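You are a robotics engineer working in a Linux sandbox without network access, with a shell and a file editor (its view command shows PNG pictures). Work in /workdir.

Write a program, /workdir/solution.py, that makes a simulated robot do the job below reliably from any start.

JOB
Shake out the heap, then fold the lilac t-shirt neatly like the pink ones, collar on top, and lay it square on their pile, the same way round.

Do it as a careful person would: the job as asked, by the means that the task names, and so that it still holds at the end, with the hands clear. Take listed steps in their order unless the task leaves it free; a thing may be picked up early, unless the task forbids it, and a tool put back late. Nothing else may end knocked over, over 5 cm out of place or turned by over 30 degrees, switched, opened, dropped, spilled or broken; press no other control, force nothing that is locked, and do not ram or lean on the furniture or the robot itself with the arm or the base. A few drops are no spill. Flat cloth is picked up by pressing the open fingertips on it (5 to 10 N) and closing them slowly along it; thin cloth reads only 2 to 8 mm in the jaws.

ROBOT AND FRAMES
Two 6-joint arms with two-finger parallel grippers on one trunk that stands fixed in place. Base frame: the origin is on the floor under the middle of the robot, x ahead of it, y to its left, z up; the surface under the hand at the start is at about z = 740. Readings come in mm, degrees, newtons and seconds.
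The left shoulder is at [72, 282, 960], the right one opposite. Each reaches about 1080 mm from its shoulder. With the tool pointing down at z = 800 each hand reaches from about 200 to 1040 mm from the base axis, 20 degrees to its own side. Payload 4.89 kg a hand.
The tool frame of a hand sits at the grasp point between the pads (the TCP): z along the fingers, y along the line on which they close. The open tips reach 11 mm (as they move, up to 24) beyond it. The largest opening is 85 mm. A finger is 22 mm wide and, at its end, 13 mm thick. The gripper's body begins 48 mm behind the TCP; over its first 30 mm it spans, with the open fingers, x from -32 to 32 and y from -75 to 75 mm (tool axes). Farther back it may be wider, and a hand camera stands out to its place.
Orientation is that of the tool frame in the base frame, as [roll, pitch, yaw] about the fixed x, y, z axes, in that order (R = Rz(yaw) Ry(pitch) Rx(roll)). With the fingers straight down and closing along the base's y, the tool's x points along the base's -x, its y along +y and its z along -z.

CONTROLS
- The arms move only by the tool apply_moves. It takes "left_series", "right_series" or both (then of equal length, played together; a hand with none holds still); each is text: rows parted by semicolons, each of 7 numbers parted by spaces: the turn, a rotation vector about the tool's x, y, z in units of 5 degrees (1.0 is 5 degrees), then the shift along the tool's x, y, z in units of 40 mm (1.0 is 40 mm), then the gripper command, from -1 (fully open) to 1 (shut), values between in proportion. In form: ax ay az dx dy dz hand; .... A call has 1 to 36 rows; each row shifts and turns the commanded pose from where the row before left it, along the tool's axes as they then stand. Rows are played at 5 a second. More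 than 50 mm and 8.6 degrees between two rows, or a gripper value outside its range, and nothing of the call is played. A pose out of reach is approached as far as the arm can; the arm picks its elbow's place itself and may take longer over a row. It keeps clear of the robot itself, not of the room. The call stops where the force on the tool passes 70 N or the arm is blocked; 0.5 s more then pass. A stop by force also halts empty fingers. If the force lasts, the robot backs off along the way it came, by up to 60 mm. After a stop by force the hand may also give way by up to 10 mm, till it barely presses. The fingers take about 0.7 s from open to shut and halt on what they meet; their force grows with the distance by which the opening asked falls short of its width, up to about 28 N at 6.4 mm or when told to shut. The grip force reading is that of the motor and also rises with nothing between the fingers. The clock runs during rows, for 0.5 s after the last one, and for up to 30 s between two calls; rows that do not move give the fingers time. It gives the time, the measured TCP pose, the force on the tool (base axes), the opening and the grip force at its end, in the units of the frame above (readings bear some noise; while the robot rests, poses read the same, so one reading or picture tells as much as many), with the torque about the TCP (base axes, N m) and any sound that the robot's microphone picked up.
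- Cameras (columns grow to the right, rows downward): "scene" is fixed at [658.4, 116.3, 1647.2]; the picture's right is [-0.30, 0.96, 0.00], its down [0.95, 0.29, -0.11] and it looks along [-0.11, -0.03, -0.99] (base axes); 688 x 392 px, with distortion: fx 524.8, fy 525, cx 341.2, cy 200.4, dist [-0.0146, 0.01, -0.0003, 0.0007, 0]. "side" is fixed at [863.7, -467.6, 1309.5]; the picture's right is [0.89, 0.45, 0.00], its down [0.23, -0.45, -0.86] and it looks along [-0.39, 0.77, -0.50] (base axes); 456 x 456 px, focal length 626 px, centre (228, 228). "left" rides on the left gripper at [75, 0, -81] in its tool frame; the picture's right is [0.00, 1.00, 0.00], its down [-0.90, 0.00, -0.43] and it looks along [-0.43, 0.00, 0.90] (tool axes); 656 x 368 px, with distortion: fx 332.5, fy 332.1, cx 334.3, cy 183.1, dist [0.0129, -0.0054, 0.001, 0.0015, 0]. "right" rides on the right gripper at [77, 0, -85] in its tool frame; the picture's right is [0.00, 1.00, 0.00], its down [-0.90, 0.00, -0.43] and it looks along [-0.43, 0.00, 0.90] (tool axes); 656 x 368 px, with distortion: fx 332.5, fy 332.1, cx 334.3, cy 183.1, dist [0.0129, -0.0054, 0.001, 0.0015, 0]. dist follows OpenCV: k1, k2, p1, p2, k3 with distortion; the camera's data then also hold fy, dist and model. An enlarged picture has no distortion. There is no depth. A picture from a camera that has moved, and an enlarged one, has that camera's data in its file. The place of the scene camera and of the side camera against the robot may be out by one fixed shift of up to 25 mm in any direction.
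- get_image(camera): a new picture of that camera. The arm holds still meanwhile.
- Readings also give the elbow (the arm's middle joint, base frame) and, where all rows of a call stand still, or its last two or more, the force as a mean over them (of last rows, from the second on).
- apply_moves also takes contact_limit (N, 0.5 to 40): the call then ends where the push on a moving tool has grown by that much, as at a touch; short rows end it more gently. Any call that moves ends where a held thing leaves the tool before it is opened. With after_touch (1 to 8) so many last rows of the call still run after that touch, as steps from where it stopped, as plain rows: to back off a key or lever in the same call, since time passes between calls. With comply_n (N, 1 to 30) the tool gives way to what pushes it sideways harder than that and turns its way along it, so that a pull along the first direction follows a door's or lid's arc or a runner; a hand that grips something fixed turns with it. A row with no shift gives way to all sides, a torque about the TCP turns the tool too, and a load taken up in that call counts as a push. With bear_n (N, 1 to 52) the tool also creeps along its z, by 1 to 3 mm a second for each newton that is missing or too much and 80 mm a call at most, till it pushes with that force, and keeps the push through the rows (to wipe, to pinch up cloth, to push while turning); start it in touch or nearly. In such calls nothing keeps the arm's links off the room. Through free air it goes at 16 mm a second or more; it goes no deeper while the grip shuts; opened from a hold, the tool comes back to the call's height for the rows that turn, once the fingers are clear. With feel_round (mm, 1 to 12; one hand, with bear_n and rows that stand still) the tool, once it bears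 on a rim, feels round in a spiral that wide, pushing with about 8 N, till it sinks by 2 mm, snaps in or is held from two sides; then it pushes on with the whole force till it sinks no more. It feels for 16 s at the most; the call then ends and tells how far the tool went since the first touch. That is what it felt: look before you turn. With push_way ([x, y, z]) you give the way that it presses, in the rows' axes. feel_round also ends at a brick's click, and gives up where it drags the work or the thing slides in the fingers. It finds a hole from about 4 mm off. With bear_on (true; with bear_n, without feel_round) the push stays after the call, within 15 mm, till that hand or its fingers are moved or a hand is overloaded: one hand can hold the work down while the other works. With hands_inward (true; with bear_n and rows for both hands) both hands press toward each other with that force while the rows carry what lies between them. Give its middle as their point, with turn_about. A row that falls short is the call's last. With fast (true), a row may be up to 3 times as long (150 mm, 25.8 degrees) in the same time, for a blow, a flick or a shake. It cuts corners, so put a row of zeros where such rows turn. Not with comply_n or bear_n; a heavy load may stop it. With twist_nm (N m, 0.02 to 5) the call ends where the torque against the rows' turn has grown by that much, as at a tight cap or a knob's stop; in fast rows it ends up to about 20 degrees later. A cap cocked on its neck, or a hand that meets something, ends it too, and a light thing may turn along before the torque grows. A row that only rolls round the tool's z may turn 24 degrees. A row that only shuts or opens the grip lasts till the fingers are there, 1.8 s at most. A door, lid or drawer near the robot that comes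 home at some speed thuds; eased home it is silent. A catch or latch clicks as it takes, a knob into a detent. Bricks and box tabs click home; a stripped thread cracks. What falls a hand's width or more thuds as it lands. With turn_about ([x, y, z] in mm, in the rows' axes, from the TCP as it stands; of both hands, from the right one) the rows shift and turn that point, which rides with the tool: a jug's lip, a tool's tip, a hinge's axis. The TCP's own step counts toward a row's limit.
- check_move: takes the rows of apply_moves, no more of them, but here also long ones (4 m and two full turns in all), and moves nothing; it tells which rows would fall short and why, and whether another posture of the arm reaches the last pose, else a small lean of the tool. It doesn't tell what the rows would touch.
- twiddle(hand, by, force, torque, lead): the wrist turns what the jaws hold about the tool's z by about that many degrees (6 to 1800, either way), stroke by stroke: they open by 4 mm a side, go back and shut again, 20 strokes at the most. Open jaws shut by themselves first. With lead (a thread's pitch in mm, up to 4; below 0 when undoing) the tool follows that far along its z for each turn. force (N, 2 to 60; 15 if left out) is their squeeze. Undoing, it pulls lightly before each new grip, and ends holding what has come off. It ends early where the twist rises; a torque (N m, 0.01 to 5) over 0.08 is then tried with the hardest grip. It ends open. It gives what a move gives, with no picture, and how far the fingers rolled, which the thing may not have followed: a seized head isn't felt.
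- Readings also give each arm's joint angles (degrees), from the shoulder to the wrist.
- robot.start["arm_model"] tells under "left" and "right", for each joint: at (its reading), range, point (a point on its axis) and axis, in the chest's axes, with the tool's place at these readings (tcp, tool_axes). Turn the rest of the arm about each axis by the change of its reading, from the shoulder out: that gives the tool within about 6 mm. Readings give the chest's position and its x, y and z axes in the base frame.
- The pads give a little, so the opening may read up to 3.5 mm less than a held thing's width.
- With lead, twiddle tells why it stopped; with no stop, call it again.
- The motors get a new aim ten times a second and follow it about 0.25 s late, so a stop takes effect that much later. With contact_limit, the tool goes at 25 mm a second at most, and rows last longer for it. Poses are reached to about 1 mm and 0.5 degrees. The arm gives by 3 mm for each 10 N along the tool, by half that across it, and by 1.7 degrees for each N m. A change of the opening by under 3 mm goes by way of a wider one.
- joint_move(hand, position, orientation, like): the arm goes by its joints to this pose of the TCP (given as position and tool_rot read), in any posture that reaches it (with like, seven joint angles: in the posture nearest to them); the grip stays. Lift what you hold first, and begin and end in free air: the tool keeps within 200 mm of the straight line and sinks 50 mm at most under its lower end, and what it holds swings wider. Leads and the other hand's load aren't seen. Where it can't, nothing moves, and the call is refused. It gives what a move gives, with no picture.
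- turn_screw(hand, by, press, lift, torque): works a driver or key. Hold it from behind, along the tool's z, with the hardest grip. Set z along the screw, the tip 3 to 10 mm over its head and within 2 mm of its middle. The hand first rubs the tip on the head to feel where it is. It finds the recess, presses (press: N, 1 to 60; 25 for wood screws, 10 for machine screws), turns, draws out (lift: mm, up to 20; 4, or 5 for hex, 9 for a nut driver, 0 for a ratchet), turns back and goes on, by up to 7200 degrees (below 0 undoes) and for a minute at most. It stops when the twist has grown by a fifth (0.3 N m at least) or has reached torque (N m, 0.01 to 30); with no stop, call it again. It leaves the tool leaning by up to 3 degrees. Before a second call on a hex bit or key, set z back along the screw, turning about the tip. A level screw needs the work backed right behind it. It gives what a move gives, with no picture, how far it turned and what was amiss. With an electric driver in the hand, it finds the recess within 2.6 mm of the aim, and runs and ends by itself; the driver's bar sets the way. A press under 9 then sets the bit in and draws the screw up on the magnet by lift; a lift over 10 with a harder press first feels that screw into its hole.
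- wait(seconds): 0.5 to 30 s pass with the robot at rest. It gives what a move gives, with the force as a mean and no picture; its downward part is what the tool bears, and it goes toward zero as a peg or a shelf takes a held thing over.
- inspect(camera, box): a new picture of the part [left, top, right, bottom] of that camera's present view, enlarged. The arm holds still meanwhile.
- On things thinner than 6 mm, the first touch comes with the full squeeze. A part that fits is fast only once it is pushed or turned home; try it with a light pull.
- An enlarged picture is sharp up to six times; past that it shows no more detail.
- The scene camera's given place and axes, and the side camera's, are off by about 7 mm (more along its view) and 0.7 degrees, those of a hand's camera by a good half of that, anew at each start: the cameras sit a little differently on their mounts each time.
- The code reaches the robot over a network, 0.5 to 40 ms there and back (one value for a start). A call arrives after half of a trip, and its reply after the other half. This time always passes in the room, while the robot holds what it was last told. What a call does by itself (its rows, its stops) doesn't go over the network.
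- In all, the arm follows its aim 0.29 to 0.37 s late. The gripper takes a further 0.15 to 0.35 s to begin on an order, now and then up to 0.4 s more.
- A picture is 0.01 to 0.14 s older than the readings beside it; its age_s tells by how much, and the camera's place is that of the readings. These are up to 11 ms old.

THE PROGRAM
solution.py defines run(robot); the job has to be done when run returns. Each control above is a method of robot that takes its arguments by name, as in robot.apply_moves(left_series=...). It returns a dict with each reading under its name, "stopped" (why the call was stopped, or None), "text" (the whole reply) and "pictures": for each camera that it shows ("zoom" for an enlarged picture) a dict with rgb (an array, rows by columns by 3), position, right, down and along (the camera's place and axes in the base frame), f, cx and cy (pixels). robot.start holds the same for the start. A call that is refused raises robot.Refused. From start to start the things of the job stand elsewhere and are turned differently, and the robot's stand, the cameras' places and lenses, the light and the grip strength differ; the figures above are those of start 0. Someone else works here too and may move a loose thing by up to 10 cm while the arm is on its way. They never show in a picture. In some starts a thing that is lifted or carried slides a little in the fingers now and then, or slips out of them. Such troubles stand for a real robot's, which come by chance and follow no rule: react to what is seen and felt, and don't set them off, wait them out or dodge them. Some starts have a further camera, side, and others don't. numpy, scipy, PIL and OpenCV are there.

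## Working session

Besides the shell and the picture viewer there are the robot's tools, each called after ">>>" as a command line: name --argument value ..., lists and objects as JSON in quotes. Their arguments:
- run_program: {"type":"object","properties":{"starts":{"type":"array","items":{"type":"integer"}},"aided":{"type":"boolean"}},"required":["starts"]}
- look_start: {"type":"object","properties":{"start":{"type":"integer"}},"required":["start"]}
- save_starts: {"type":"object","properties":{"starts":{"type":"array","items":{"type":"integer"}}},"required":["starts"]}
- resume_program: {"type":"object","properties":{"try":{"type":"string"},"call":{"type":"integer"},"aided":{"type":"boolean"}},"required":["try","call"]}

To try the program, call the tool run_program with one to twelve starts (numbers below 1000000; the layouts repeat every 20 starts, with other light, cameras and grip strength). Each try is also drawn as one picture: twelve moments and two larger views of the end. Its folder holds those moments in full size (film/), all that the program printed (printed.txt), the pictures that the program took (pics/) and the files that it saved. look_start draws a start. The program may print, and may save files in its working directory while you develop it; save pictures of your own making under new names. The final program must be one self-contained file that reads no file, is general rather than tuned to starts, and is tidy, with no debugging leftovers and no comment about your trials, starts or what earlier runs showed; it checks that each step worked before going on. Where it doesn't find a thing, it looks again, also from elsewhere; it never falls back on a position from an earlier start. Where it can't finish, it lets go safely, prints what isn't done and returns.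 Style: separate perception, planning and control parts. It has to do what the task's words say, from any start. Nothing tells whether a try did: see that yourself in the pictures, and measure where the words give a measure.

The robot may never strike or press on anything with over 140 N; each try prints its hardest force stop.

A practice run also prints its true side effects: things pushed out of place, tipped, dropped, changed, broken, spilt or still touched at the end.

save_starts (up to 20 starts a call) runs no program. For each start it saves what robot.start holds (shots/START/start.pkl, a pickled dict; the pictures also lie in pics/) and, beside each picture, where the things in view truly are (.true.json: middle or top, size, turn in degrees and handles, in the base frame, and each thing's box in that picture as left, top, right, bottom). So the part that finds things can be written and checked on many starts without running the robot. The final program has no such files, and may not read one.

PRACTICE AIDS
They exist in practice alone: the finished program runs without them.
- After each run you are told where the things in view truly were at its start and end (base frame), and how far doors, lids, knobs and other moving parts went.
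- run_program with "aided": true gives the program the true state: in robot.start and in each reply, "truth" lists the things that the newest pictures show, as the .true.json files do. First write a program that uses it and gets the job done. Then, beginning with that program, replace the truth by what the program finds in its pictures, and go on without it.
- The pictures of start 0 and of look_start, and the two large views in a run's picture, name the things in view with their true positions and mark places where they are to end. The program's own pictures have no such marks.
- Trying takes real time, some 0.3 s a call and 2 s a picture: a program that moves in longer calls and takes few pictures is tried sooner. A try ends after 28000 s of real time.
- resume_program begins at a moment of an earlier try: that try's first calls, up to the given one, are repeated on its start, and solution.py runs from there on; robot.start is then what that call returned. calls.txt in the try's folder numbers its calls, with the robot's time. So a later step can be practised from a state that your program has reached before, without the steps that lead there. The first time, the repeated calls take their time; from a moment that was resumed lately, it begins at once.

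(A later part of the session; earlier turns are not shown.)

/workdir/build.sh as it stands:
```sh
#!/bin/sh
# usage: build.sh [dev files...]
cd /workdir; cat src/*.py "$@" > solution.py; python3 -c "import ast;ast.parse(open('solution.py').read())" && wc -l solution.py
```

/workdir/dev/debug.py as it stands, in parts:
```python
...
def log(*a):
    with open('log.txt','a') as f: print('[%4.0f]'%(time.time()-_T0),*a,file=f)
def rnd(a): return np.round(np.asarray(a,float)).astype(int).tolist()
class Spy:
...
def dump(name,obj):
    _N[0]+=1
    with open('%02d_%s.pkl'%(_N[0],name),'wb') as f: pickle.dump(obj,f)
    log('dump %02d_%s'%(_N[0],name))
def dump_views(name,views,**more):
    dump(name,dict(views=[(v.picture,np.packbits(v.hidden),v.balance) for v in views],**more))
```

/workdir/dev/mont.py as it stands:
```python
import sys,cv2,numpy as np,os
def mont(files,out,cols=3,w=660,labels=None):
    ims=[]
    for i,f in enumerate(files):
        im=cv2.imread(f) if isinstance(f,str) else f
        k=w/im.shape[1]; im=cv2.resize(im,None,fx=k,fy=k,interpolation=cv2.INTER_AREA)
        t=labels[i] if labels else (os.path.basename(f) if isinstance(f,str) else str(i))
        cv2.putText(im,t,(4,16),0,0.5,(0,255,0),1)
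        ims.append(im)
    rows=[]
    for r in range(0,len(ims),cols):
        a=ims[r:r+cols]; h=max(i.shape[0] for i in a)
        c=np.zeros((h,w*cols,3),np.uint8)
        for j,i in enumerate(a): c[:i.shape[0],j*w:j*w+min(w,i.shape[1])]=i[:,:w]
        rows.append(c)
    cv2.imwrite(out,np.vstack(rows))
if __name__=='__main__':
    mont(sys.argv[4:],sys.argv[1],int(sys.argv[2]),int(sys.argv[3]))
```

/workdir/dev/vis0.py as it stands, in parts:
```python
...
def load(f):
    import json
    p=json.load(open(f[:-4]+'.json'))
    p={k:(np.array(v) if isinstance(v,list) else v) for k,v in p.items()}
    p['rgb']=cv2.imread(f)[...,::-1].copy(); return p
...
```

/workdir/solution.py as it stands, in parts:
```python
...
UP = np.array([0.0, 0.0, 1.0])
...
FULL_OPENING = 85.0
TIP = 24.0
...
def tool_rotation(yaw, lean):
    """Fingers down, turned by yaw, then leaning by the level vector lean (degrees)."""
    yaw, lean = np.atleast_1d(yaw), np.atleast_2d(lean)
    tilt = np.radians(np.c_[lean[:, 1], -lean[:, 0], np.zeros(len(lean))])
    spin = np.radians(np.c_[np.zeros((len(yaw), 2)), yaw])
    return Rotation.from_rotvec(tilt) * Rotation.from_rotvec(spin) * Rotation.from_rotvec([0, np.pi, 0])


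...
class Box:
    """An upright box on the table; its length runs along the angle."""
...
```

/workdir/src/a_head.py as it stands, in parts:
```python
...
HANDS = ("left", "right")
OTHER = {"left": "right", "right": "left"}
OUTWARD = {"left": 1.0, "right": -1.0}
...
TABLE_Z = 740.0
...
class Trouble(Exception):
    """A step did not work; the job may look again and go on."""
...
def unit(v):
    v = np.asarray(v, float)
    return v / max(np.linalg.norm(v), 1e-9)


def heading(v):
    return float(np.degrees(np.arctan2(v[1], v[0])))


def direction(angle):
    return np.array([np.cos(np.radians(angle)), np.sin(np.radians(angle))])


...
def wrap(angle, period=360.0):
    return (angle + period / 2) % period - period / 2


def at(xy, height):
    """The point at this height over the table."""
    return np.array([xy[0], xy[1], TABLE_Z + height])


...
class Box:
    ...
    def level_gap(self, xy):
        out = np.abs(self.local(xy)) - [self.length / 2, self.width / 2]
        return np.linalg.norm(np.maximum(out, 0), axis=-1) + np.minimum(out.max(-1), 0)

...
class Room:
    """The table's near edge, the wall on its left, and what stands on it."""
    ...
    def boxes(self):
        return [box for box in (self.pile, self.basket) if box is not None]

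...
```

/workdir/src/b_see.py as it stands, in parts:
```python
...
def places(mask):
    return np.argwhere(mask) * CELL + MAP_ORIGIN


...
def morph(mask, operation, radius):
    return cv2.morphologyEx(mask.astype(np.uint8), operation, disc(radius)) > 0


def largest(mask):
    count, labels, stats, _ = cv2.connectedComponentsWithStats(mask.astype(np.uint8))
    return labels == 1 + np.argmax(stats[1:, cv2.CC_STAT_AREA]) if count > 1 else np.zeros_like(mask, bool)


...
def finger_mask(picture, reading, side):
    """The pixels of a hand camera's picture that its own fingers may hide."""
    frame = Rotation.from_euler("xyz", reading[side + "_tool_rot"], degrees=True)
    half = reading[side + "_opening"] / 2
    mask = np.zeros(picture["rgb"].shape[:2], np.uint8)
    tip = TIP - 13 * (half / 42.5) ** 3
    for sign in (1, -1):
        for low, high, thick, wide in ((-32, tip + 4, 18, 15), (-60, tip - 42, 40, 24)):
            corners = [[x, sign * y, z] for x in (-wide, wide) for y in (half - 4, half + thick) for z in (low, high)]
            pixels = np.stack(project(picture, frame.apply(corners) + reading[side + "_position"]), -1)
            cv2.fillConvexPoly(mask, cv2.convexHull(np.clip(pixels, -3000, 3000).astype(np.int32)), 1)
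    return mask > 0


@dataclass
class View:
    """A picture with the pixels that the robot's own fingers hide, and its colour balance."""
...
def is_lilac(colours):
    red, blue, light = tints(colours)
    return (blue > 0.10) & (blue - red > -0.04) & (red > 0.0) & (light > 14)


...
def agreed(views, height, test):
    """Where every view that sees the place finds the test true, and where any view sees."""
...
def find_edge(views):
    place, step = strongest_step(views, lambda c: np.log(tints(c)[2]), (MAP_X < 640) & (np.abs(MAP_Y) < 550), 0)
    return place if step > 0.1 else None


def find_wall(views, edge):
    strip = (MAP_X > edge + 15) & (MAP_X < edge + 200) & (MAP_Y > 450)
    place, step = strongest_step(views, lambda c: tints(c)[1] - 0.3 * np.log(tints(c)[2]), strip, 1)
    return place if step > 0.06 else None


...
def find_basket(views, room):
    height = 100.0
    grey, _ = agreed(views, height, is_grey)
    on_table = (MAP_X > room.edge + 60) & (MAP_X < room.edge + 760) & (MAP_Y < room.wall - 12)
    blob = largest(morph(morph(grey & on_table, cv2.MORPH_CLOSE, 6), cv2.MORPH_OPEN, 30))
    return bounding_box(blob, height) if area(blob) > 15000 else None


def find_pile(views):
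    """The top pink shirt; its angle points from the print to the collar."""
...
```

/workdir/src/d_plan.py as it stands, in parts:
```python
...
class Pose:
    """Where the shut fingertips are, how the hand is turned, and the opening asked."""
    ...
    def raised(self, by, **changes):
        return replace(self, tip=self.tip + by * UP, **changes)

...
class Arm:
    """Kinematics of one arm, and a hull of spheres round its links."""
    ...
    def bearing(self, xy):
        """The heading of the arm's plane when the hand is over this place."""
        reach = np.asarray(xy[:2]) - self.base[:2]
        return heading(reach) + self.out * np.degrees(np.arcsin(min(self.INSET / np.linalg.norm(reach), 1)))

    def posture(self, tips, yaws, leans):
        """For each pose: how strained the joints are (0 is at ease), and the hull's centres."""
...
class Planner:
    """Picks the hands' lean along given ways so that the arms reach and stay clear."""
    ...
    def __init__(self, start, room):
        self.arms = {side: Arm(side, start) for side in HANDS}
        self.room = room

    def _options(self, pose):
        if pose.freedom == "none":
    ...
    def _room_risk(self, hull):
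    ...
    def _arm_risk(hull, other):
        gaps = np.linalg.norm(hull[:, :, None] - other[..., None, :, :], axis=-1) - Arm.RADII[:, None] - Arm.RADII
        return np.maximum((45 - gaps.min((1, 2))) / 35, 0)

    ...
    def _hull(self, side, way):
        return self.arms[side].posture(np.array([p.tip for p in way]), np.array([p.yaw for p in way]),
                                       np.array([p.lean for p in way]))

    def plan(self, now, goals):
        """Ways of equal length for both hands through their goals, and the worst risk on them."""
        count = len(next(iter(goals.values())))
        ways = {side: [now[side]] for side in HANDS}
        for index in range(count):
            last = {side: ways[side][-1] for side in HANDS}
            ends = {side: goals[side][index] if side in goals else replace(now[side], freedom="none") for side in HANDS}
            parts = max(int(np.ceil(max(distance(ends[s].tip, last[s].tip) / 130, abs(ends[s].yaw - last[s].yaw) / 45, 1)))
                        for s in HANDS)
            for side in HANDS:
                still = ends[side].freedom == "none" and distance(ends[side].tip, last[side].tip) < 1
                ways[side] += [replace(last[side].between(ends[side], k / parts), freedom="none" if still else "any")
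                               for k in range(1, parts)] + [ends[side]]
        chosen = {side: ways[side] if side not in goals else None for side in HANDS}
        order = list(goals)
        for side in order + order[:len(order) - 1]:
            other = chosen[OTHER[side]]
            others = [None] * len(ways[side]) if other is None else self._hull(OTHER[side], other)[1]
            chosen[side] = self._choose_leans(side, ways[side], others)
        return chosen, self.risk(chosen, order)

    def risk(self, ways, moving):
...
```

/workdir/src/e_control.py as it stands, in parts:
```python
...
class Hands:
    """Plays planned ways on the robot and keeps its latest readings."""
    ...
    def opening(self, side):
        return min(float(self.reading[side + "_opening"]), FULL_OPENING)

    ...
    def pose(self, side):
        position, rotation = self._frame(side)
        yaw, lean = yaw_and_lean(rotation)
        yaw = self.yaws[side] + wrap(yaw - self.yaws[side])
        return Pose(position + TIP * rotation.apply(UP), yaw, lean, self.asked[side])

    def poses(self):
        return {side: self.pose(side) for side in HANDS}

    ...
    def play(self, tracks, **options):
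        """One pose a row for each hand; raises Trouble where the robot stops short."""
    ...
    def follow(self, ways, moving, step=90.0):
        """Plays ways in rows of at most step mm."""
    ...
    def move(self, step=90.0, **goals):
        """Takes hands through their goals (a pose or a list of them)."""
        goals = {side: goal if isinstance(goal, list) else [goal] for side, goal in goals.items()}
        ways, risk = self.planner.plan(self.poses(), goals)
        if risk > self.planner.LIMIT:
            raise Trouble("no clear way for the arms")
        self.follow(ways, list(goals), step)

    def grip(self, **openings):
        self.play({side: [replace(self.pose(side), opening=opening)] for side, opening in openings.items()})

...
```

View /workdir/tmp/a.jpg

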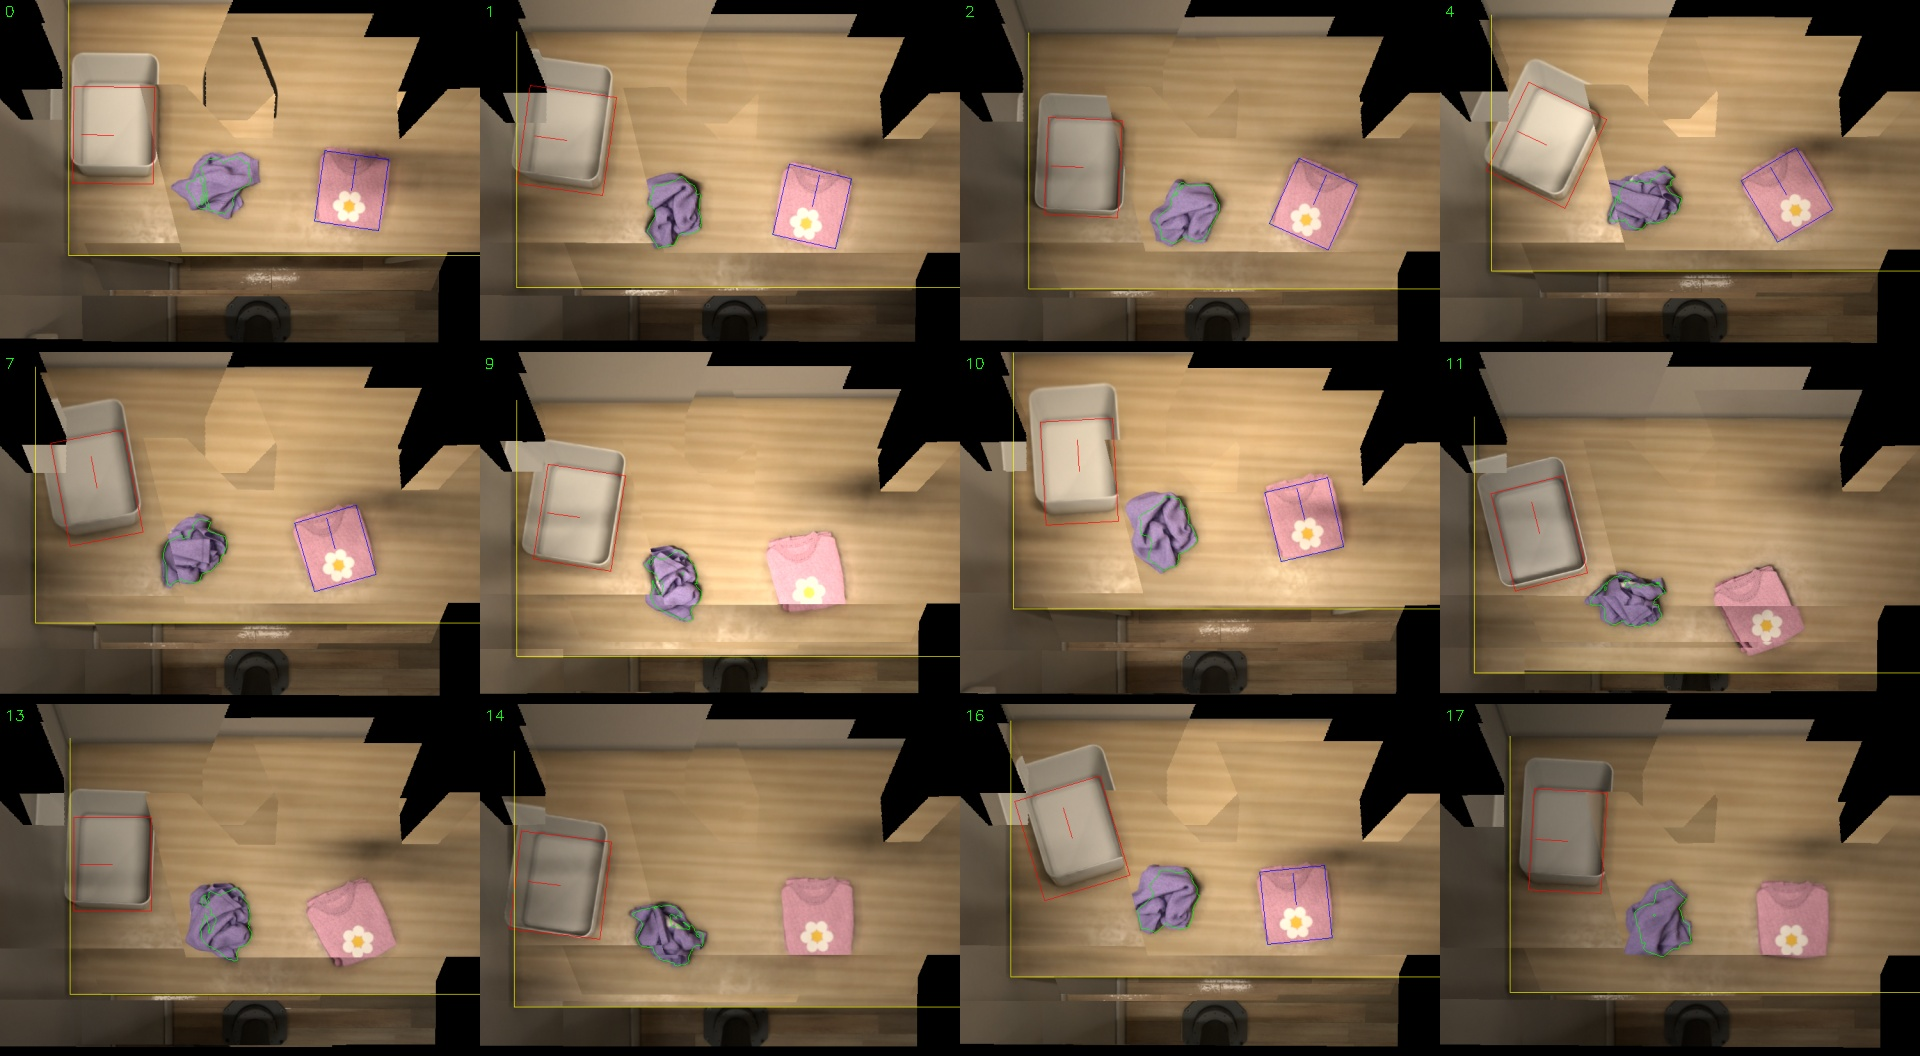

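```bash
cd /workdir; python3 - <<'E'
import re
s=open('src/b_see.py').read()
s=s.replace("""    return mask > 0


@dataclass
class View""","""    near = cv2.dilate(mask, np.ones((41, 41), np.uint8)) > 0
    dark = cv2.dilate((near & (picture["rgb"].max(-1) < 45)).astype(np.uint8), np.ones((9, 9), np.uint8))
    return (cv2.dilate(mask, np.ones((9, 9), np.uint8)) | dark) > 0


@dataclass
class View""")
open('src/b_see.py','w').write(s)
E
cat > dev/x2.py <<'E'

def P(x,y,z,yaw=0,lean=(0,0),o=85,fr='any'): return Pose(np.array([x,y,z],float),yaw,np.array(lean,float),o,fr)
def shirt_mask(views,h=6):
    m,known=agreed(views,h,is_lilac)
    m=largest(morph(morph(m,cv2.MORPH_CLOSE,4),cv2.MORPH_OPEN,4))
    return ndimage.binary_fill_holes(m),known
class Job:
    def __init__(s,robot,room=None):
        s.robot=robot; s.room=room or Room(); s.pl=Planner(robot.start,s.room); s.H=Hands(robot,s.pl)
    def survey(s):
        H,room=s.H,s.room
        H.move(left=P(520,320,1180,0,(-20,0)),right=P(520,-20,1180,0,(-20,0)))
        V=[H.look('left'),H.look('right')]
        room.edge=find_edge(V); room.wall=find_wall(V,room.edge); e=room.edge
        H.move(left=P(e+150,room.wall-270,1200),right=P(e+150,-230,1150,0,(-5,0)))
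        V+=[H.look('left'),H.look('right')]
        room.basket=find_basket(V,room); room.pile=find_pile(V[3:]) or find_pile(V)
        log(room); dump('room',(room.edge,room.wall,vars(room.pile),vars(room.basket),H.balance))
        s.setup()
        return V
    def setup(s):
        room=s.room
        ys=np.arange(-100,400,5.); xs=room.edge+np.arange(150,500,25.)
        g=np.stack(np.meshgrid(xs,ys,indexing='ij'),-1)
        s.yc=ys[np.min([b.level_gap(g) for b in room.boxes()],axis=(0,1)).argmax()]; log('yc',s.yc)
    def best(s,options):
        # options: list of (cost, goals)
        res=[]
        for c,g in options:
            w,r=s.pl.plan(s.H.poses(),g); res.append((c+3*r*r+(100 if r>1 else 0),r,g))
        res.sort(key=lambda t:t[0]); log('options',[(round(a,1),round(b,1)) for a,b,_ in res]); return res[0][2]
    def pinch(s,targets,opening=45,force=6,others={},hover=70):
        # targets: hand -> (xy, closing direction angle)
        H=s.H; opts=[]
        for turns in itertools.product((-180,0,180),repeat=len(targets)):
            g={};c=0
            for (h,(xy,ang)),t in zip(targets.items(),turns):
                br=s.pl.arms[h].bearing(xy); yaw=br+wrap(ang-90-br)+t
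                if abs(yaw-br)>135: break
                c+=(abs(yaw-br)/90)**2
                p=Pose(at(xy,hover),yaw,np.zeros(2),opening,'pitch'); g[h]=[p.raised(60,freedom='any'),p,replace(p,tip=at(xy,10))]
            else: opts.append((c,g))
        g=s.best(opts)
        ways,r=s.pl.plan(H.poses(),g)
        if r>1: raise Trouble('cannot reach')
        for h in g:
            ways[h][-2]=replace(ways[h][-2],lean=ways[h][-1].lean)
        H.follow({h:w[:-1] for h,w in ways.items()},list(g))
        ends={h:replace(ways[h][-1],freedom='none') for h in g}
        H.move(step=35,**ends)
        now=H.poses()
        H.play({h:[now[h]]*2+[replace(now[h],opening=0)] for h in g},bear_n=force)
        log('pinched',{h:(H.opening(h),rnd(H.pose(h).tip)) for h in g})
    def hang_pose(s,h,xy,height=680):
        br=s.pl.arms[h].bearing(xy)
        return Pose(at(xy,height),br,50*direction(br),0)
    def watch_pose(s,h,xy):
        o=OUTWARD[h]; y=np.clip(xy[1]+o*330,-400,s.room.wall-200); p=np.array([xy[0]-200,y]); a=heading(xy-p)
        return Pose(at(p,400),a,22*direction(a),85)
    def lowest(s,view,holder):
        pic=view.picture; m=largest(morph(is_lilac(pic['rgb'].astype(np.float32)*view.balance.astype(np.float32))&~view.hidden,cv2.MORPH_OPEN,4))
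        v,u=np.nonzero(m)
        rays=pic['along']+np.outer((u-pic['cx'])/pic['f'],pic['right'])+np.outer((v-pic['cy'])/pic['f'],pic['down'])
        n=np.r_[unit((holder-pic['position'])[:2]),0]
        Q=pic['position']+rays*(((holder-pic['position'])@n)/(rays@n))[:,None]
        return Q[Q[:,2].argmin()]
    def regrasp(s,a,across,release_first=None):
        H=s.H; b=OTHER[a]; o=OUTWARD[a]
        C=np.array([min(s.room.edge+260,700),s.yc-o*40])
        pa,pb=H.pose(a),H.pose(b)
        hang=s.hang_pose(a,C); watch=s.watch_pose(b,C)
        H.move(**{a:[pa.raised(200),hang,hang,hang],b:[replace(pb,tip=at(watch.tip,max(pb.tip[2]-TABLE_Z,330)),opening=85),watch,watch,watch]})
        v=H.look(b); low=s.lowest(v,H.pose(a).tip); L=H.pose(a).tip[2]-low[2]; log('hang length',L,low,H.opening(a))
        dump_views('hang',[v])
        d=unit([0.1,o]); lay=210
        touch=replace(hang,tip=at(C,L+5)); end=replace(hang,tip=at(C+d*(lay+30),L-lay),lean=hang.lean*0.5)
        look=Pose(at(C-d*90+[-120,0],300),0,np.zeros(2),85)
        H.move(step=70,**{a:[touch,end],b:[watch,look]})
        v=H.look(b); m,_=shirt_mask([v]); pts=places(m); pts=pts[np.linalg.norm(pts-C,axis=1)<250]
        tip=pts[(pts@d).argmin()]; inward=unit(pts[np.linalg.norm(pts-tip,axis=1)<60].mean(0)-tip)
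        g=tip+inward*(24 if across else 18); dump_views('tail',[v],pts=[tip,g])
        s.pinch({b:(g,heading(inward)+(90 if across else 0))},50)
        return L
    def look_all(s,name='flat',**more):
        H=s.H; x=s.room.edge+70
        now=H.poses()
        H.move(**{h:[replace(now[h],tip=at(now[h].tip,max(now[h].tip[2]-TABLE_Z,130)),opening=max(now[h].opening,60)),P(x,s.yc+OUTWARD[h]*140,1230,0,(-3,0))] for h in HANDS})
        V=[H.look(h) for h in HANDS]; dump_views(name,V,truth=getattr(s.robot,'truth',None),**more); return V
def run(robot):
    robot=Spy(robot); J=Job(robot); H=J.H
    across=int(robot.start['left_position'][0]*10)%2; log('across',across)
    try:
        V=J.survey()
        m,_=shirt_mask(V,15)
        pts=places(morph(m,cv2.MORPH_OPEN,12)); c=pts.mean(0)
        sc=np.linalg.norm(pts-c,axis=1)-0.3*np.maximum(pts[:,1]-J.yc,0)
        far=pts[sc.argmax()]; d=unit(far-c); far=far-d*18
        H.move(left=J.watch_pose('left',np.array([min(J.room.edge+260,700),J.yc+40])))
        J.pinch({'right':(far,heading(d))})
        J.regrasp('right',across)
        H.grip(right=60)
        L=J.regrasp('left',across)
        W=L-40; e=J.room.edge
        yr=J.room.pile.centre[1]+190; yl=min(yr+W,J.room.wall-90); yr=yl-W
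        now=H.poses()
        def both(x,h,w=W): return {k:replace(now[k],tip=at([x,(yl+yr)/2+OUTWARD[k]*w/2],h),yaw=0,lean=np.array([0.,0.])) for k in HANDS}
        keys=[both(e+200,400,W*0.7),both(min(e+330,780),400),both(min(e+380,850),300),both(e+180,130),both(e+50,20)]
        H.move(step=70,**{k:[q[k] for q in keys[:2]] for k in HANDS})
        robot.get_image(camera='scene')
        H.move(step=70,**{k:[q[k] for q in keys[2:]] for k in HANDS})
        H.grip(left=50,right=50)
        J.look_all()
    except Exception:
        log(traceback.format_exc())
E
./build.sh dev/debug.py dev/x2.py
```

```text
738 solution.py
```

>>> run_program --starts '[0,1,2,4,7,9,10,11,13,14,16,17]'

```text
start 0: the program ran to its end; ended at 19 s after 12 calls; force stops 0; side effects: tee is still touched; picture: runs/005_start0/film.png
truly, at the start (base frame, mm): lilac t-shirt middle [716.0, 115.0, 772.0]; folded pink t-shirt middle [703.0, -290.0, 771.0], turned -96.0 degrees; folded pink t-shirt middle [712.0, -292.0, 750.0], turned -98.0 degrees
truly, at the end (base frame, mm): lilac t-shirt middle [714.0, 100.0, 1168.0]

start 1: the program ran to its end; ended at 17 s after 12 calls; force stops 0; side effects: tee is still touched; picture: runs/005_start1/film.png
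truly, at the start (base frame, mm): lilac t-shirt middle [646.0, 193.0, 772.0]; folded pink t-shirt middle [653.0, -238.0, 771.0], turned -102.0 degrees; folded pink t-shirt middle [662.0, -241.0, 750.0], turned -104.0 degrees
truly, at the end (base frame, mm): lilac t-shirt middle [674.0, 202.0, 1302.0]

start 2: the program ran to its end; ended at 18 s after 12 calls; force stops 0; side effects: tee is still touched; picture: runs/005_start2/film.png
truly, at the start (base frame, mm): lilac t-shirt middle [642.0, 86.0, 772.0]; white laundry basket middle [780.0, 418.0, 790.0], turned 178.0 degrees; folded pink t-shirt middle [665.0, -301.0, 771.0], turned -112.0 degrees; folded pink t-shirt middle [675.0, -297.0, 750.0], turned -115.0 degrees
truly, at the end (base frame, mm): lilac t-shirt middle [672.0, 109.0, 1275.0]

start 4: the program ran to its end; ended at 19 s after 12 calls; force stops 0; side effects: tee is still touched; picture: runs/005_start4/film.png
truly, at the start (base frame, mm): lilac t-shirt middle [671.0, 151.0, 770.0]; folded pink t-shirt middle [684.0, -287.0, 771.0], turned -58.0 degrees; folded pink t-shirt middle [689.0, -278.0, 750.0], turned -60.0 degrees; white laundry basket middle [848.0, 452.0, 790.0], turned 155.0 degrees
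truly, at the end (base frame, mm): lilac t-shirt middle [720.0, 129.0, 1255.0]

start 7: the program ran to its end; ended at 18 s after 12 calls; force stops 0; side effects: tee is still touched; picture: runs/005_start7/film.png
truly, at the start (base frame, mm): lilac t-shirt middle [672.0, 198.0, 770.0]; folded pink t-shirt middle [682.0, -244.0, 771.0], turned -72.0 degrees; folded pink t-shirt middle [692.0, -230.0, 750.0], turned -75.0 degrees; white laundry basket middle [887.0, 501.0, 790.0], turned -169.0 degrees
truly, at the end (base frame, mm): lilac t-shirt middle [697.0, 168.0, 1203.0]

start 9: the program ran to its end; ended at 0 s after 0 calls; force stops 0; side effects: none; picture: runs/005_start9/film.png
truly, at the start (base frame, mm): lilac t-shirt middle [577.0, 193.0, 770.0]; folded pink t-shirt middle [605.0, -225.0, 771.0], turned -77.0 degrees; folded pink t-shirt middle [616.0, -213.0, 750.0], turned -80.0 degrees; white laundry basket middle [788.0, 486.0, 790.0], turned 171.0 degrees
truly, at the end (base frame, mm): lilac t-shirt middle [577.0, 193.0, 770.0]; folded pink t-shirt middle [605.0, -225.0, 771.0], turned -77.0 degrees; folded pink t-shirt middle [616.0, -213.0, 750.0], turned -80.0 degrees; white laundry basket middle [788.0, 486.0, 790.0], turned 171.0 degrees

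start 10: the program ran to its end; ended at 17 s after 12 calls; force stops 0; side effects: tee is still touched; picture: runs/005_start10/film.png
truly, at the start (base frame, mm): lilac t-shirt middle [747.0, 150.0, 772.0]; folded pink t-shirt middle [779.0, -282.0, 771.0], turned -76.0 degrees; folded pink t-shirt middle [789.0, -269.0, 750.0], turned -78.0 degrees
truly, at the end (base frame, mm): lilac t-shirt middle [706.0, 112.0, 1241.0]

start 11: the program ran to its end; ended at 17 s after 12 calls; force stops 0; side effects: tee is still touched; picture: runs/005_start11/film.png
truly, at the start (base frame, mm): lilac t-shirt middle [522.0, 204.0, 770.0]; folded pink t-shirt middle [496.0, -193.0, 771.0], turned -65.0 degrees; folded pink t-shirt middle [503.0, -185.0, 750.0], turned -68.0 degrees; white laundry basket middle [738.0, 486.0, 790.0], turned -166.0 degrees
truly, at the end (base frame, mm): lilac t-shirt middle [570.0, 200.0, 1247.0]

start 13: the program ran to its end; ended at 17 s after 12 calls; force stops 0; side effects: tee is still touched; picture: runs/005_start13/film.png
truly, at the start (base frame, mm): lilac t-shirt middle [625.0, 94.0, 770.0]; folded pink t-shirt middle [615.0, -298.0, 771.0], turned -64.0 degrees; folded pink t-shirt middle [622.0, -290.0, 750.0], turned -66.0 degrees; white laundry basket middle [815.0, 447.0, 790.0], turned 177.0 degrees
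truly, at the end (base frame, mm): lilac t-shirt middle [657.0, 136.0, 1183.0]

start 14: the program ran to its end; ended at 0 s after 0 calls; force stops 0; side effects: none; picture: runs/005_start14/film.png
truly, at the start (base frame, mm): lilac t-shirt middle [575.0, 206.0, 770.0]; white laundry basket middle [728.0, 526.0, 790.0], turned 171.0 degrees; folded pink t-shirt middle [628.0, -253.0, 771.0], turned -88.0 degrees; folded pink t-shirt middle [637.0, -248.0, 750.0], turned -90.0 degrees
truly, at the end (base frame, mm): lilac t-shirt middle [575.0, 206.0, 770.0]; white laundry basket middle [728.0, 526.0, 790.0], turned 171.0 degrees; folded pink t-shirt middle [628.0, -253.0, 771.0], turned -88.0 degrees; folded pink t-shirt middle [637.0, -248.0, 750.0], turned -90.0 degrees

start 16: the program ran to its end; ended at 19 s after 12 calls; force stops 0; side effects: tee is still touched; picture: runs/005_start16/film.png
truly, at the start (base frame, mm): lilac t-shirt middle [692.0, 137.0, 772.0]; folded pink t-shirt middle [674.0, -252.0, 771.0], turned -82.0 degrees; folded pink t-shirt middle [686.0, -241.0, 750.0], turned -85.0 degrees; white laundry basket middle [898.0, 431.0, 790.0], turned -163.0 degrees
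truly, at the end (base frame, mm): lilac t-shirt middle [715.0, 114.0, 1295.0]

start 17: the program ran to its end; ended at 21 s after 12 calls; force stops 0; side effects: tee is still touched; picture: runs/005_start17/film.png
truly, at the start (base frame, mm): lilac t-shirt middle [609.0, 102.0, 772.0]; folded pink t-shirt middle [620.0, -298.0, 771.0], turned -88.0 degrees; folded pink t-shirt middle [629.0, -293.0, 750.0], turned -91.0 degrees
truly, at the end (base frame, mm): lilac t-shirt middle [668.0, 88.0, 1199.0]
```

```bash
cd /workdir; cat runs/005_start0/log.txt | cut -c1-250; for s in 1 9 11; do tail -4 runs/005_start$s/log.txt; done; grep -h "hang length\|pinched\|yc" runs/005_*/log.txt | cut -c1-120
```

```text
[   0] across 0
[   1] #1 t=1.6 (+1.6, 1s) 4 rows {'fast': True} | L [524, 317, 1202] f[1, 0, 0] o85.0 g0 | R [526, -24, 1203] f[0, 0, 1] o85.4 g0
[   7] #4 t=4.8 (+3.2, 1s) 4 rows {'fast': True} | L [654, 313, 1226] f[-1, 0, 0] o85.0 g0 | R [653, -224, 1171] f[-1, 0, 0] o85.4 g0
[  10] Room(edge=np.float64(501.0), wall=np.float64(584.0), pile=Box(centre=array([ 702.74769224, -297.75849298]), angle=-10.421562310323793, length=np.float64(222.0655832916762), width=np.float64(202.67135168660624), height=41.0), basket=Box(centre=
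[  10] dump 01_room
[  10] yc 65.0
[  12] #7 t=7.9 (+3.1, 1s) 4 rows {'fast': True} | L [498, 375, 1163] f[0, 0, 0] o85.0 g0
[  12] options [(np.float64(0.0), 0.0)]
[  13] #8 t=11.2 (+3.3, 2s) 9 rows {'fast': True} | R [778, 27, 838] f[0, 0, 0] o45.2 g0
[  23] #9 t=12.2 (+1.0, 10s) 2 rows  | R [774, 32, 774] f[0, 0, 2] o45.2 g0
[  82] #10 t=15.8 (+3.6, 59s) 3 rows {'bear_n': 6} | R [774, 32, 771] f[1, 1, 5] o2.1 g28
[  82] pinched {'right': (2.1, [774, 32, 747])}
[ 122] #11 t=19.3 (+3.5, 40s) 14 rows {'fast': True} | L [499, 377, 1162] f[0, -1, 0] o85.0 g0 | R [689, 96, 1430] f[0, 0, -1] o2.1 g28
[ 124] Traceback (most recent call last):
  File "solution.py", line 724, in run
    J.regrasp('right',across)
    ~~~~~~~~~^^^^^^^^^^^^^^^^
  File "solution.py", line 697, in regrasp
    v=H.look(b); low=s.lowest(v,H.pose(a).tip); L=H.pose(a).tip[2]-low[2]; log('hang length',L,low,H.opening(a))
                     ~~~~~~~~^^^^^^^^^^^^^^^^^
  File "solution.py", line 690, in lowest
    return Q[Q[:,2].argmin()]
             ~~~~~~~~~~~~~^^
ValueError: attempt to get argmin of an empty sequence

    return Q[Q[:,2].argmin()]
             ~~~~~~~~~~~~~^^
ValueError: attempt to get argmin of an empty sequence

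  File "solution.py", line 580, in move
    raise Trouble("no clear way for the arms")
<run_path>.Trouble: no clear way for the arms

    return Q[Q[:,2].argmin()]
             ~~~~~~~~~~~~~^^
ValueError: attempt to get argmin of an empty sequence

[  10] yc 65.0
[  82] pinched {'right': (2.1, [774, 32, 747])}
    v=H.look(b); low=s.lowest(v,H.pose(a).tip); L=H.pose(a).tip[2]-low[2]; log('hang length',L,low,H.opening(a))
[  10] yc 140.0
[  94] pinched {'right': (5.1, [721, 146, 751])}
    v=H.look(b); low=s.lowest(v,H.pose(a).tip); L=H.pose(a).tip[2]-low[2]; log('hang length',L,low,H.opening(a))
[   9] yc 75.0
[  79] pinched {'right': (1.7, [852, 118, 752])}
    v=H.look(b); low=s.lowest(v,H.pose(a).tip); L=H.pose(a).tip[2]-low[2]; log('hang length',L,low,H.opening(a))
[   8] yc 135.0
[  90] pinched {'right': (7.0, [549, 112, 750])}
    v=H.look(b); low=s.lowest(v,H.pose(a).tip); L=H.pose(a).tip[2]-low[2]; log('hang length',L,low,H.opening(a))
[   7] yc 85.0
[  50] pinched {'right': (4.8, [515, 73, 745])}
    v=H.look(b); low=s.lowest(v,H.pose(a).tip); L=H.pose(a).tip[2]-low[2]; log('hang length',L,low,H.opening(a))
[   8] yc 60.0
[  91] pinched {'right': (4.3, [744, 68, 751])}
    v=H.look(b); low=s.lowest(v,H.pose(a).tip); L=H.pose(a).tip[2]-low[2]; log('hang length',L,low,H.opening(a))
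[   7] yc 45.0
[  81] pinched {'right': (3.7, [717, 74, 746])}
    v=H.look(b); low=s.lowest(v,H.pose(a).tip); L=H.pose(a).tip[2]-low[2]; log('hang length',L,low,H.opening(a))
[   9] yc 65.0
[  78] pinched {'right': (4.1, [711, 34, 752])}
    v=H.look(b); low=s.lowest(v,H.pose(a).tip); L=H.pose(a).tip[2]-low[2]; log('hang length',L,low,H.opening(a))
[   9] yc 65.0
[  93] pinched {'right': (7.1, [736, 86, 752])}
    v=H.look(b); low=s.lowest(v,H.pose(a).tip); L=H.pose(a).tip[2]-low[2]; log('hang length',L,low,H.opening(a))
[   9] yc 115.0
[  88] pinched {'right': (2.4, [710, 111, 747])}
    v=H.look(b); low=s.lowest(v,H.pose(a).tip); L=H.pose(a).tip[2]-low[2]; log('hang length',L,low,H.opening(a))
```

```bash
cd /workdir; python3 dev/mont.py tmp/a.jpg 4 480 $(for s in 0 1 2 4 7 10 11 17; do ls runs/005_start$s/pics/*_left.png | tail -1; done); grep -h "bear_n" runs/005_*/log.txt | cut -c1-160
```

```text
[  82] #10 t=15.8 (+3.6, 59s) 3 rows {'bear_n': 6} | R [774, 32, 771] f[1, 1, 5] o2.1 g28
[  94] #10 t=13.1 (+2.6, 54s) 3 rows {'bear_n': 6} | R [721, 146, 775] f[0, 0, 5] o5.1 g32
[  79] #10 t=12.9 (+2.3, 41s) 3 rows {'bear_n': 6} | R [849, 109, 774] f[0, -2, 5] o1.7 g37
[  90] #10 t=13.1 (+3.2, 65s) 3 rows {'bear_n': 6} | R [549, 112, 774] f[-1, 1, 7] o7.0 g12
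[  50] #10 t=13.6 (+2.4, 33s) 3 rows {'bear_n': 6} | R [515, 73, 769] f[0, 0, 4] o4.8 g28
[  91] #10 t=14.1 (+3.0, 62s) 3 rows {'bear_n': 6} | R [744, 68, 775] f[-1, 0, 5] o4.3 g42
[  81] #10 t=17.2 (+4.4, 65s) 3 rows {'bear_n': 6} | R [717, 74, 770] f[0, 1, 6] o3.7 g36
[  78] #10 t=14.2 (+2.2, 39s) 3 rows {'bear_n': 6} | R [711, 34, 776] f[-1, 0, 5] o4.1 g29
[  93] #10 t=14.7 (+3.6, 65s) 3 rows {'bear_n': 6} | R [736, 86, 776] f[-2, 1, 6] o7.1 g18
[  88] #10 t=14.1 (+3.7, 61s) 3 rows {'bear_n': 6} | R [710, 111, 771] f[-1, 0, 6] o2.4 g40
```

View /workdir/tmp/a.jpg

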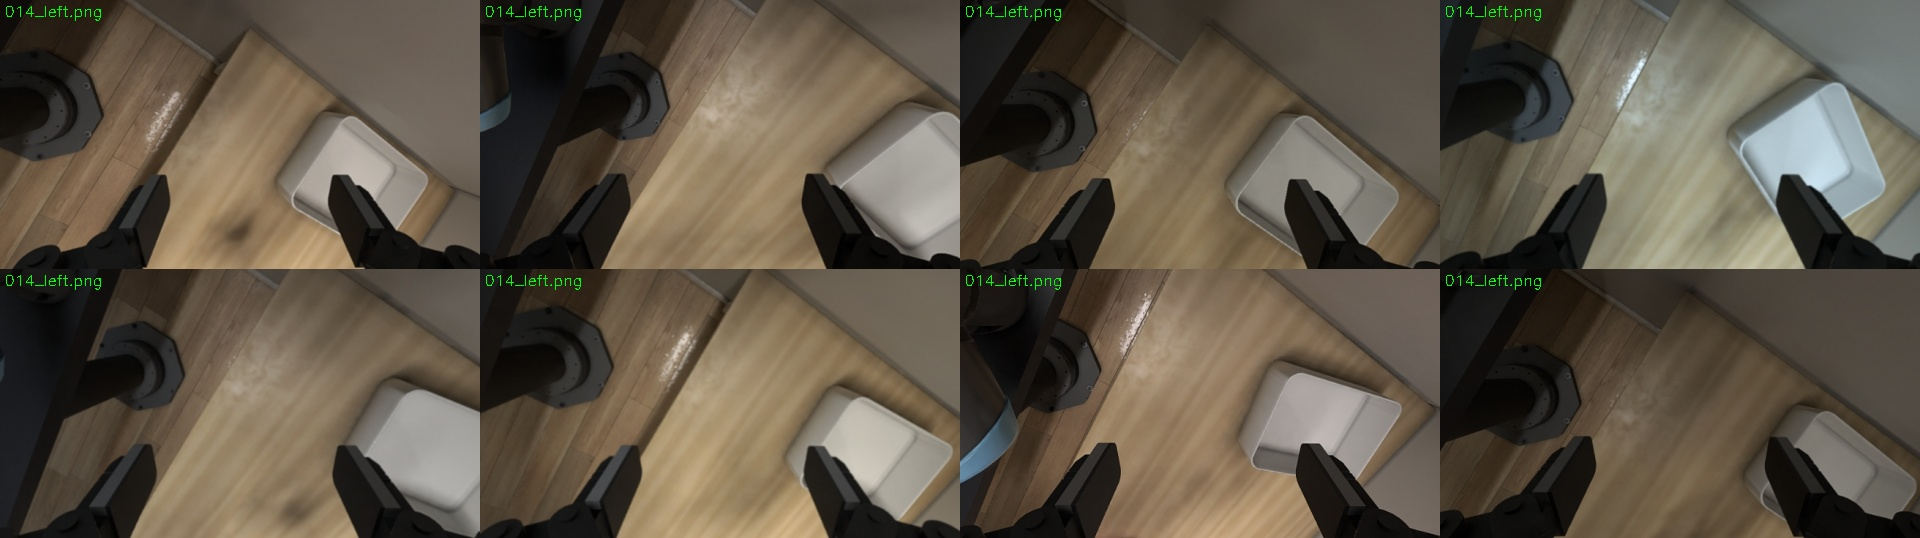

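```bash
cd /workdir; python3 - <<'E'
s=open('src/d_plan.py').read()
s=s.replace('''        self.room = room

    def _options''','''        self.cameras = {side: self._mount(start, side) for side in HANDS}
        self.room = room

    @staticmethod
    def _mount(start, side):
        """A hand camera's place, from the fingertips, and its axes, in the tool's axes."""
        picture = start["pictures"][side]
        back = Rotation.from_euler("xyz", start[side + "_tool_rot"], degrees=True).inv()
        rows, columns = picture["rgb"].shape[:2]
        return (back.apply(picture["position"] - start[side + "_position"]) - TIP * UP,
                back.apply([picture["right"], picture["down"], picture["along"]]),
                np.array([columns, rows]) / 2 / picture["f"])

    def _options''')
s=s.replace('''        return chosen, self.risk(chosen, order)
''','''        present = self.risk({side: [now[side]] * 2 for side in HANDS}, order)
        return chosen, self.risk(chosen, order) / max(1.0, present + 0.1)
''')
s+='''    def viewpoints(self, side, points, now, other, heights, liking, hanging=None):
        """Poses, best first, from which the hand's camera sees the points past its open fingers.

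        liking gives the cost of the camera's places; hanging is the top of a hanging shirt to keep off.
        """
        offset, axes, field_of_view = self.cameras[side]
        tips = np.array([[x, y, TABLE_Z + z] for x in np.arange(330, 900, 55) for y in np.arange(-420, 470, 55)
                         for z in heights if np.hypot(*(points.mean(0)[:2] - [x, y])) < 480], float)
        leans = [np.zeros(2)] + [size * direction(a) for size in (14, 28, 42) for a in range(0, 360, 30)]
        yaws, leans = map(np.array, zip(*itertools.product(np.arange(-120.0, 121, 30) - 20 * OUTWARD[side], leans)))
        frames = tool_rotation(yaws, leans).as_matrix().astype(np.float32)
        eyes = tips[:, None] + frames @ offset
        rays = np.einsum("tpi,rij->trpj", (points - tips[:, None]).astype(np.float32), frames @ axes.T.astype(np.float32),
                         optimize=True) - (axes @ offset).astype(np.float32)
        u, v = (rays[..., k] / np.maximum(rays[..., 2], 1) for k in (0, 1))
        outside = np.maximum(np.abs(u) - 0.9 * field_of_view[0], np.abs(v) - 0.9 * field_of_view[1])
        behind_fingers = np.minimum(v - 0.13, np.abs(u) - 0.27)
        cost = 40 * np.maximum(outside, 0).mean(-1) + 12 * np.clip(behind_fingers, 0, 0.15).mean(-1) + liking(eyes)
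        cost += np.linalg.norm(tips - now.tip, axis=1)[:, None] / 900 + np.abs(yaws - now.yaw) / 250
        place, turn = np.unravel_index(np.argsort(cost, axis=None)[:2500], cost.shape)
        strain, hull = self.arms[side].posture(tips[place], yaws[turn], leans[turn])
        risk = np.maximum(strain, self._room_risk(hull))
        if hanging is not None:
            beside = np.linalg.norm(hull[..., :2] - hanging[:2], axis=-1) - Arm.RADII
            risk = np.maximum(risk, (190 - beside.min(1)) / 70)
        total = cost[place, turn] + 2 * risk ** 2 + 50 * (risk > 0.8)
        short = np.argsort(total)[:400]
        if other is not None:
            clash = self._arm_risk(hull[short], self._hull(OTHER[side], [other])[1][0])
            short = short[np.argsort(total[short] + 50 * (clash > 0) + clash)]
        return [Pose(tips[place[i]], yaws[turn[i]], leans[turn[i]], FULL_OPENING, "none") for i in short[:40:4]]

'''
open('src/d_plan.py','w').write(s)
s=open('dev/x2.py').read()
a=s.index("    def watch_pose"); b=s.index("    def lowest")
s=s[:a]+'''    def watch_pose(s,h,hang):
        pts=np.array([at(hang.tip,z) for z in (20,150,280,400)])
        def liking(e):
            d=np.linalg.norm(e[...,:2]-hang.tip[:2],axis=-1); return np.abs(d-400)/200+np.abs(e[...,2]-TABLE_Z-300)/300
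        return s.pl.viewpoints(h,pts,s.H.pose(h),hang,(170,260,350),liking,hang.tip)[0]
    def top_pose(s,h,xy,r,other,hanging=None,heights=(200,270,340),like=380):
        pts=np.array([at(xy+r*direction(a),0) for a in range(0,360,45)])
        def liking(e):
            return np.linalg.norm(e[...,:2]-xy,axis=-1)/(e[...,2]-TABLE_Z)*2+np.abs(e[...,2]-TABLE_Z-like)/300
        return s.pl.viewpoints(h,pts,s.H.pose(h),other,heights,liking,hanging)[0]
'''+s[b:]
s=s.replace("watch=s.watch_pose(b,C)","watch=s.watch_pose(b,hang); log('watch',watch)")
s=s.replace("max(pb.tip[2]-TABLE_Z,330)),opening=85),watch,watch,watch]}","max(pb.tip[2]-TABLE_Z,250)),opening=85),watch]}").replace("[pa.raised(200),hang,hang,hang]","[pa.raised(200),hang]")
s=s.replace("look=Pose(at(C-d*90+[-120,0],300),0,np.zeros(2),85)","look=s.top_pose(b,C,120,end,end.tip); log('look',look)")
s=s.replace("H.move(left=J.watch_pose('left',np.array([min(J.room.edge+260,700),J.yc+40])))","H.move(left=J.watch_pose('left',J.hang_pose('right',np.array([min(J.room.edge+260,700),J.yc+40]))))")
s=s.replace("[now[h]]*2+","[now[h]]*1+").replace("replace(p,tip=at(xy,10))","replace(p,tip=at(xy,8))")
open('dev/x2.py','w').write(s)
E
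./build.sh dev/debug.py dev/x2.py; python3 - <<'E'
import os; os.chdir('/workdir'); exec(open('solution.py').read()); os.chdir('tmp')
for st in (0,11,10):
    s=pickle.load(open(f'../shots/{st}/start.pkl','rb')); r=pickle.load(open(f'../runs/005_start{st}/01_room.pkl','rb'))
    class R: start=s
    J=Job(R,Room(r[0],r[1],Box(**r[2]),Box(**r[3]))); J.setup()
    for a in HANDS:
        o=OUTWARD[a]; C=np.array([min(J.room.edge+260,700),J.yc-o*40]); hang=J.hang_pose(a,C)
        t=time.time(); w=J.watch_pose(OTHER[a],hang); print(st,a,C,rnd(w.tip),w.yaw,rnd(w.lean),round(time.time()-t,2))
        end=replace(hang,tip=at(C+unit([.1,o])*240,250),lean=hang.lean*0.5)
        w=J.top_pose(OTHER[a],C,120,end,end.tip); print('   ',rnd(w.tip),w.yaw,rnd(w.lean))
E
```

```text
789 solution.py
0 left [700.  25.] [495, -145, 1090] 20.0 [36, 21] 0.33
    [715, 20, 1010] -10.0 [-12, 7]
0 right [700. 105.] [440, 20, 1090] 10.0 [36, 21] 0.11
    [715, 130, 1010] 10.0 [-14, 0]
11 left [553.  95.] [550, -200, 1090] 20.0 [0, 42] 0.14
    [550, 75, 1010] -40.0 [-24, 14]
11 right [553. 175.] [385, 350, 1090] -20.0 [21, -36] 0.1
    [605, 240, 1010] 10.0 [-24, 14]
10 left [700.  35.] [495, -145, 1090] 20.0 [36, 21] 0.11
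    [715, 20, 1010] -10.0 [-12, 7]
10 right [700. 115.] [495, 240, 1090] -20.0 [36, -21] 0.1
    [715, 130, 1010] 10.0 [-14, 0]
```

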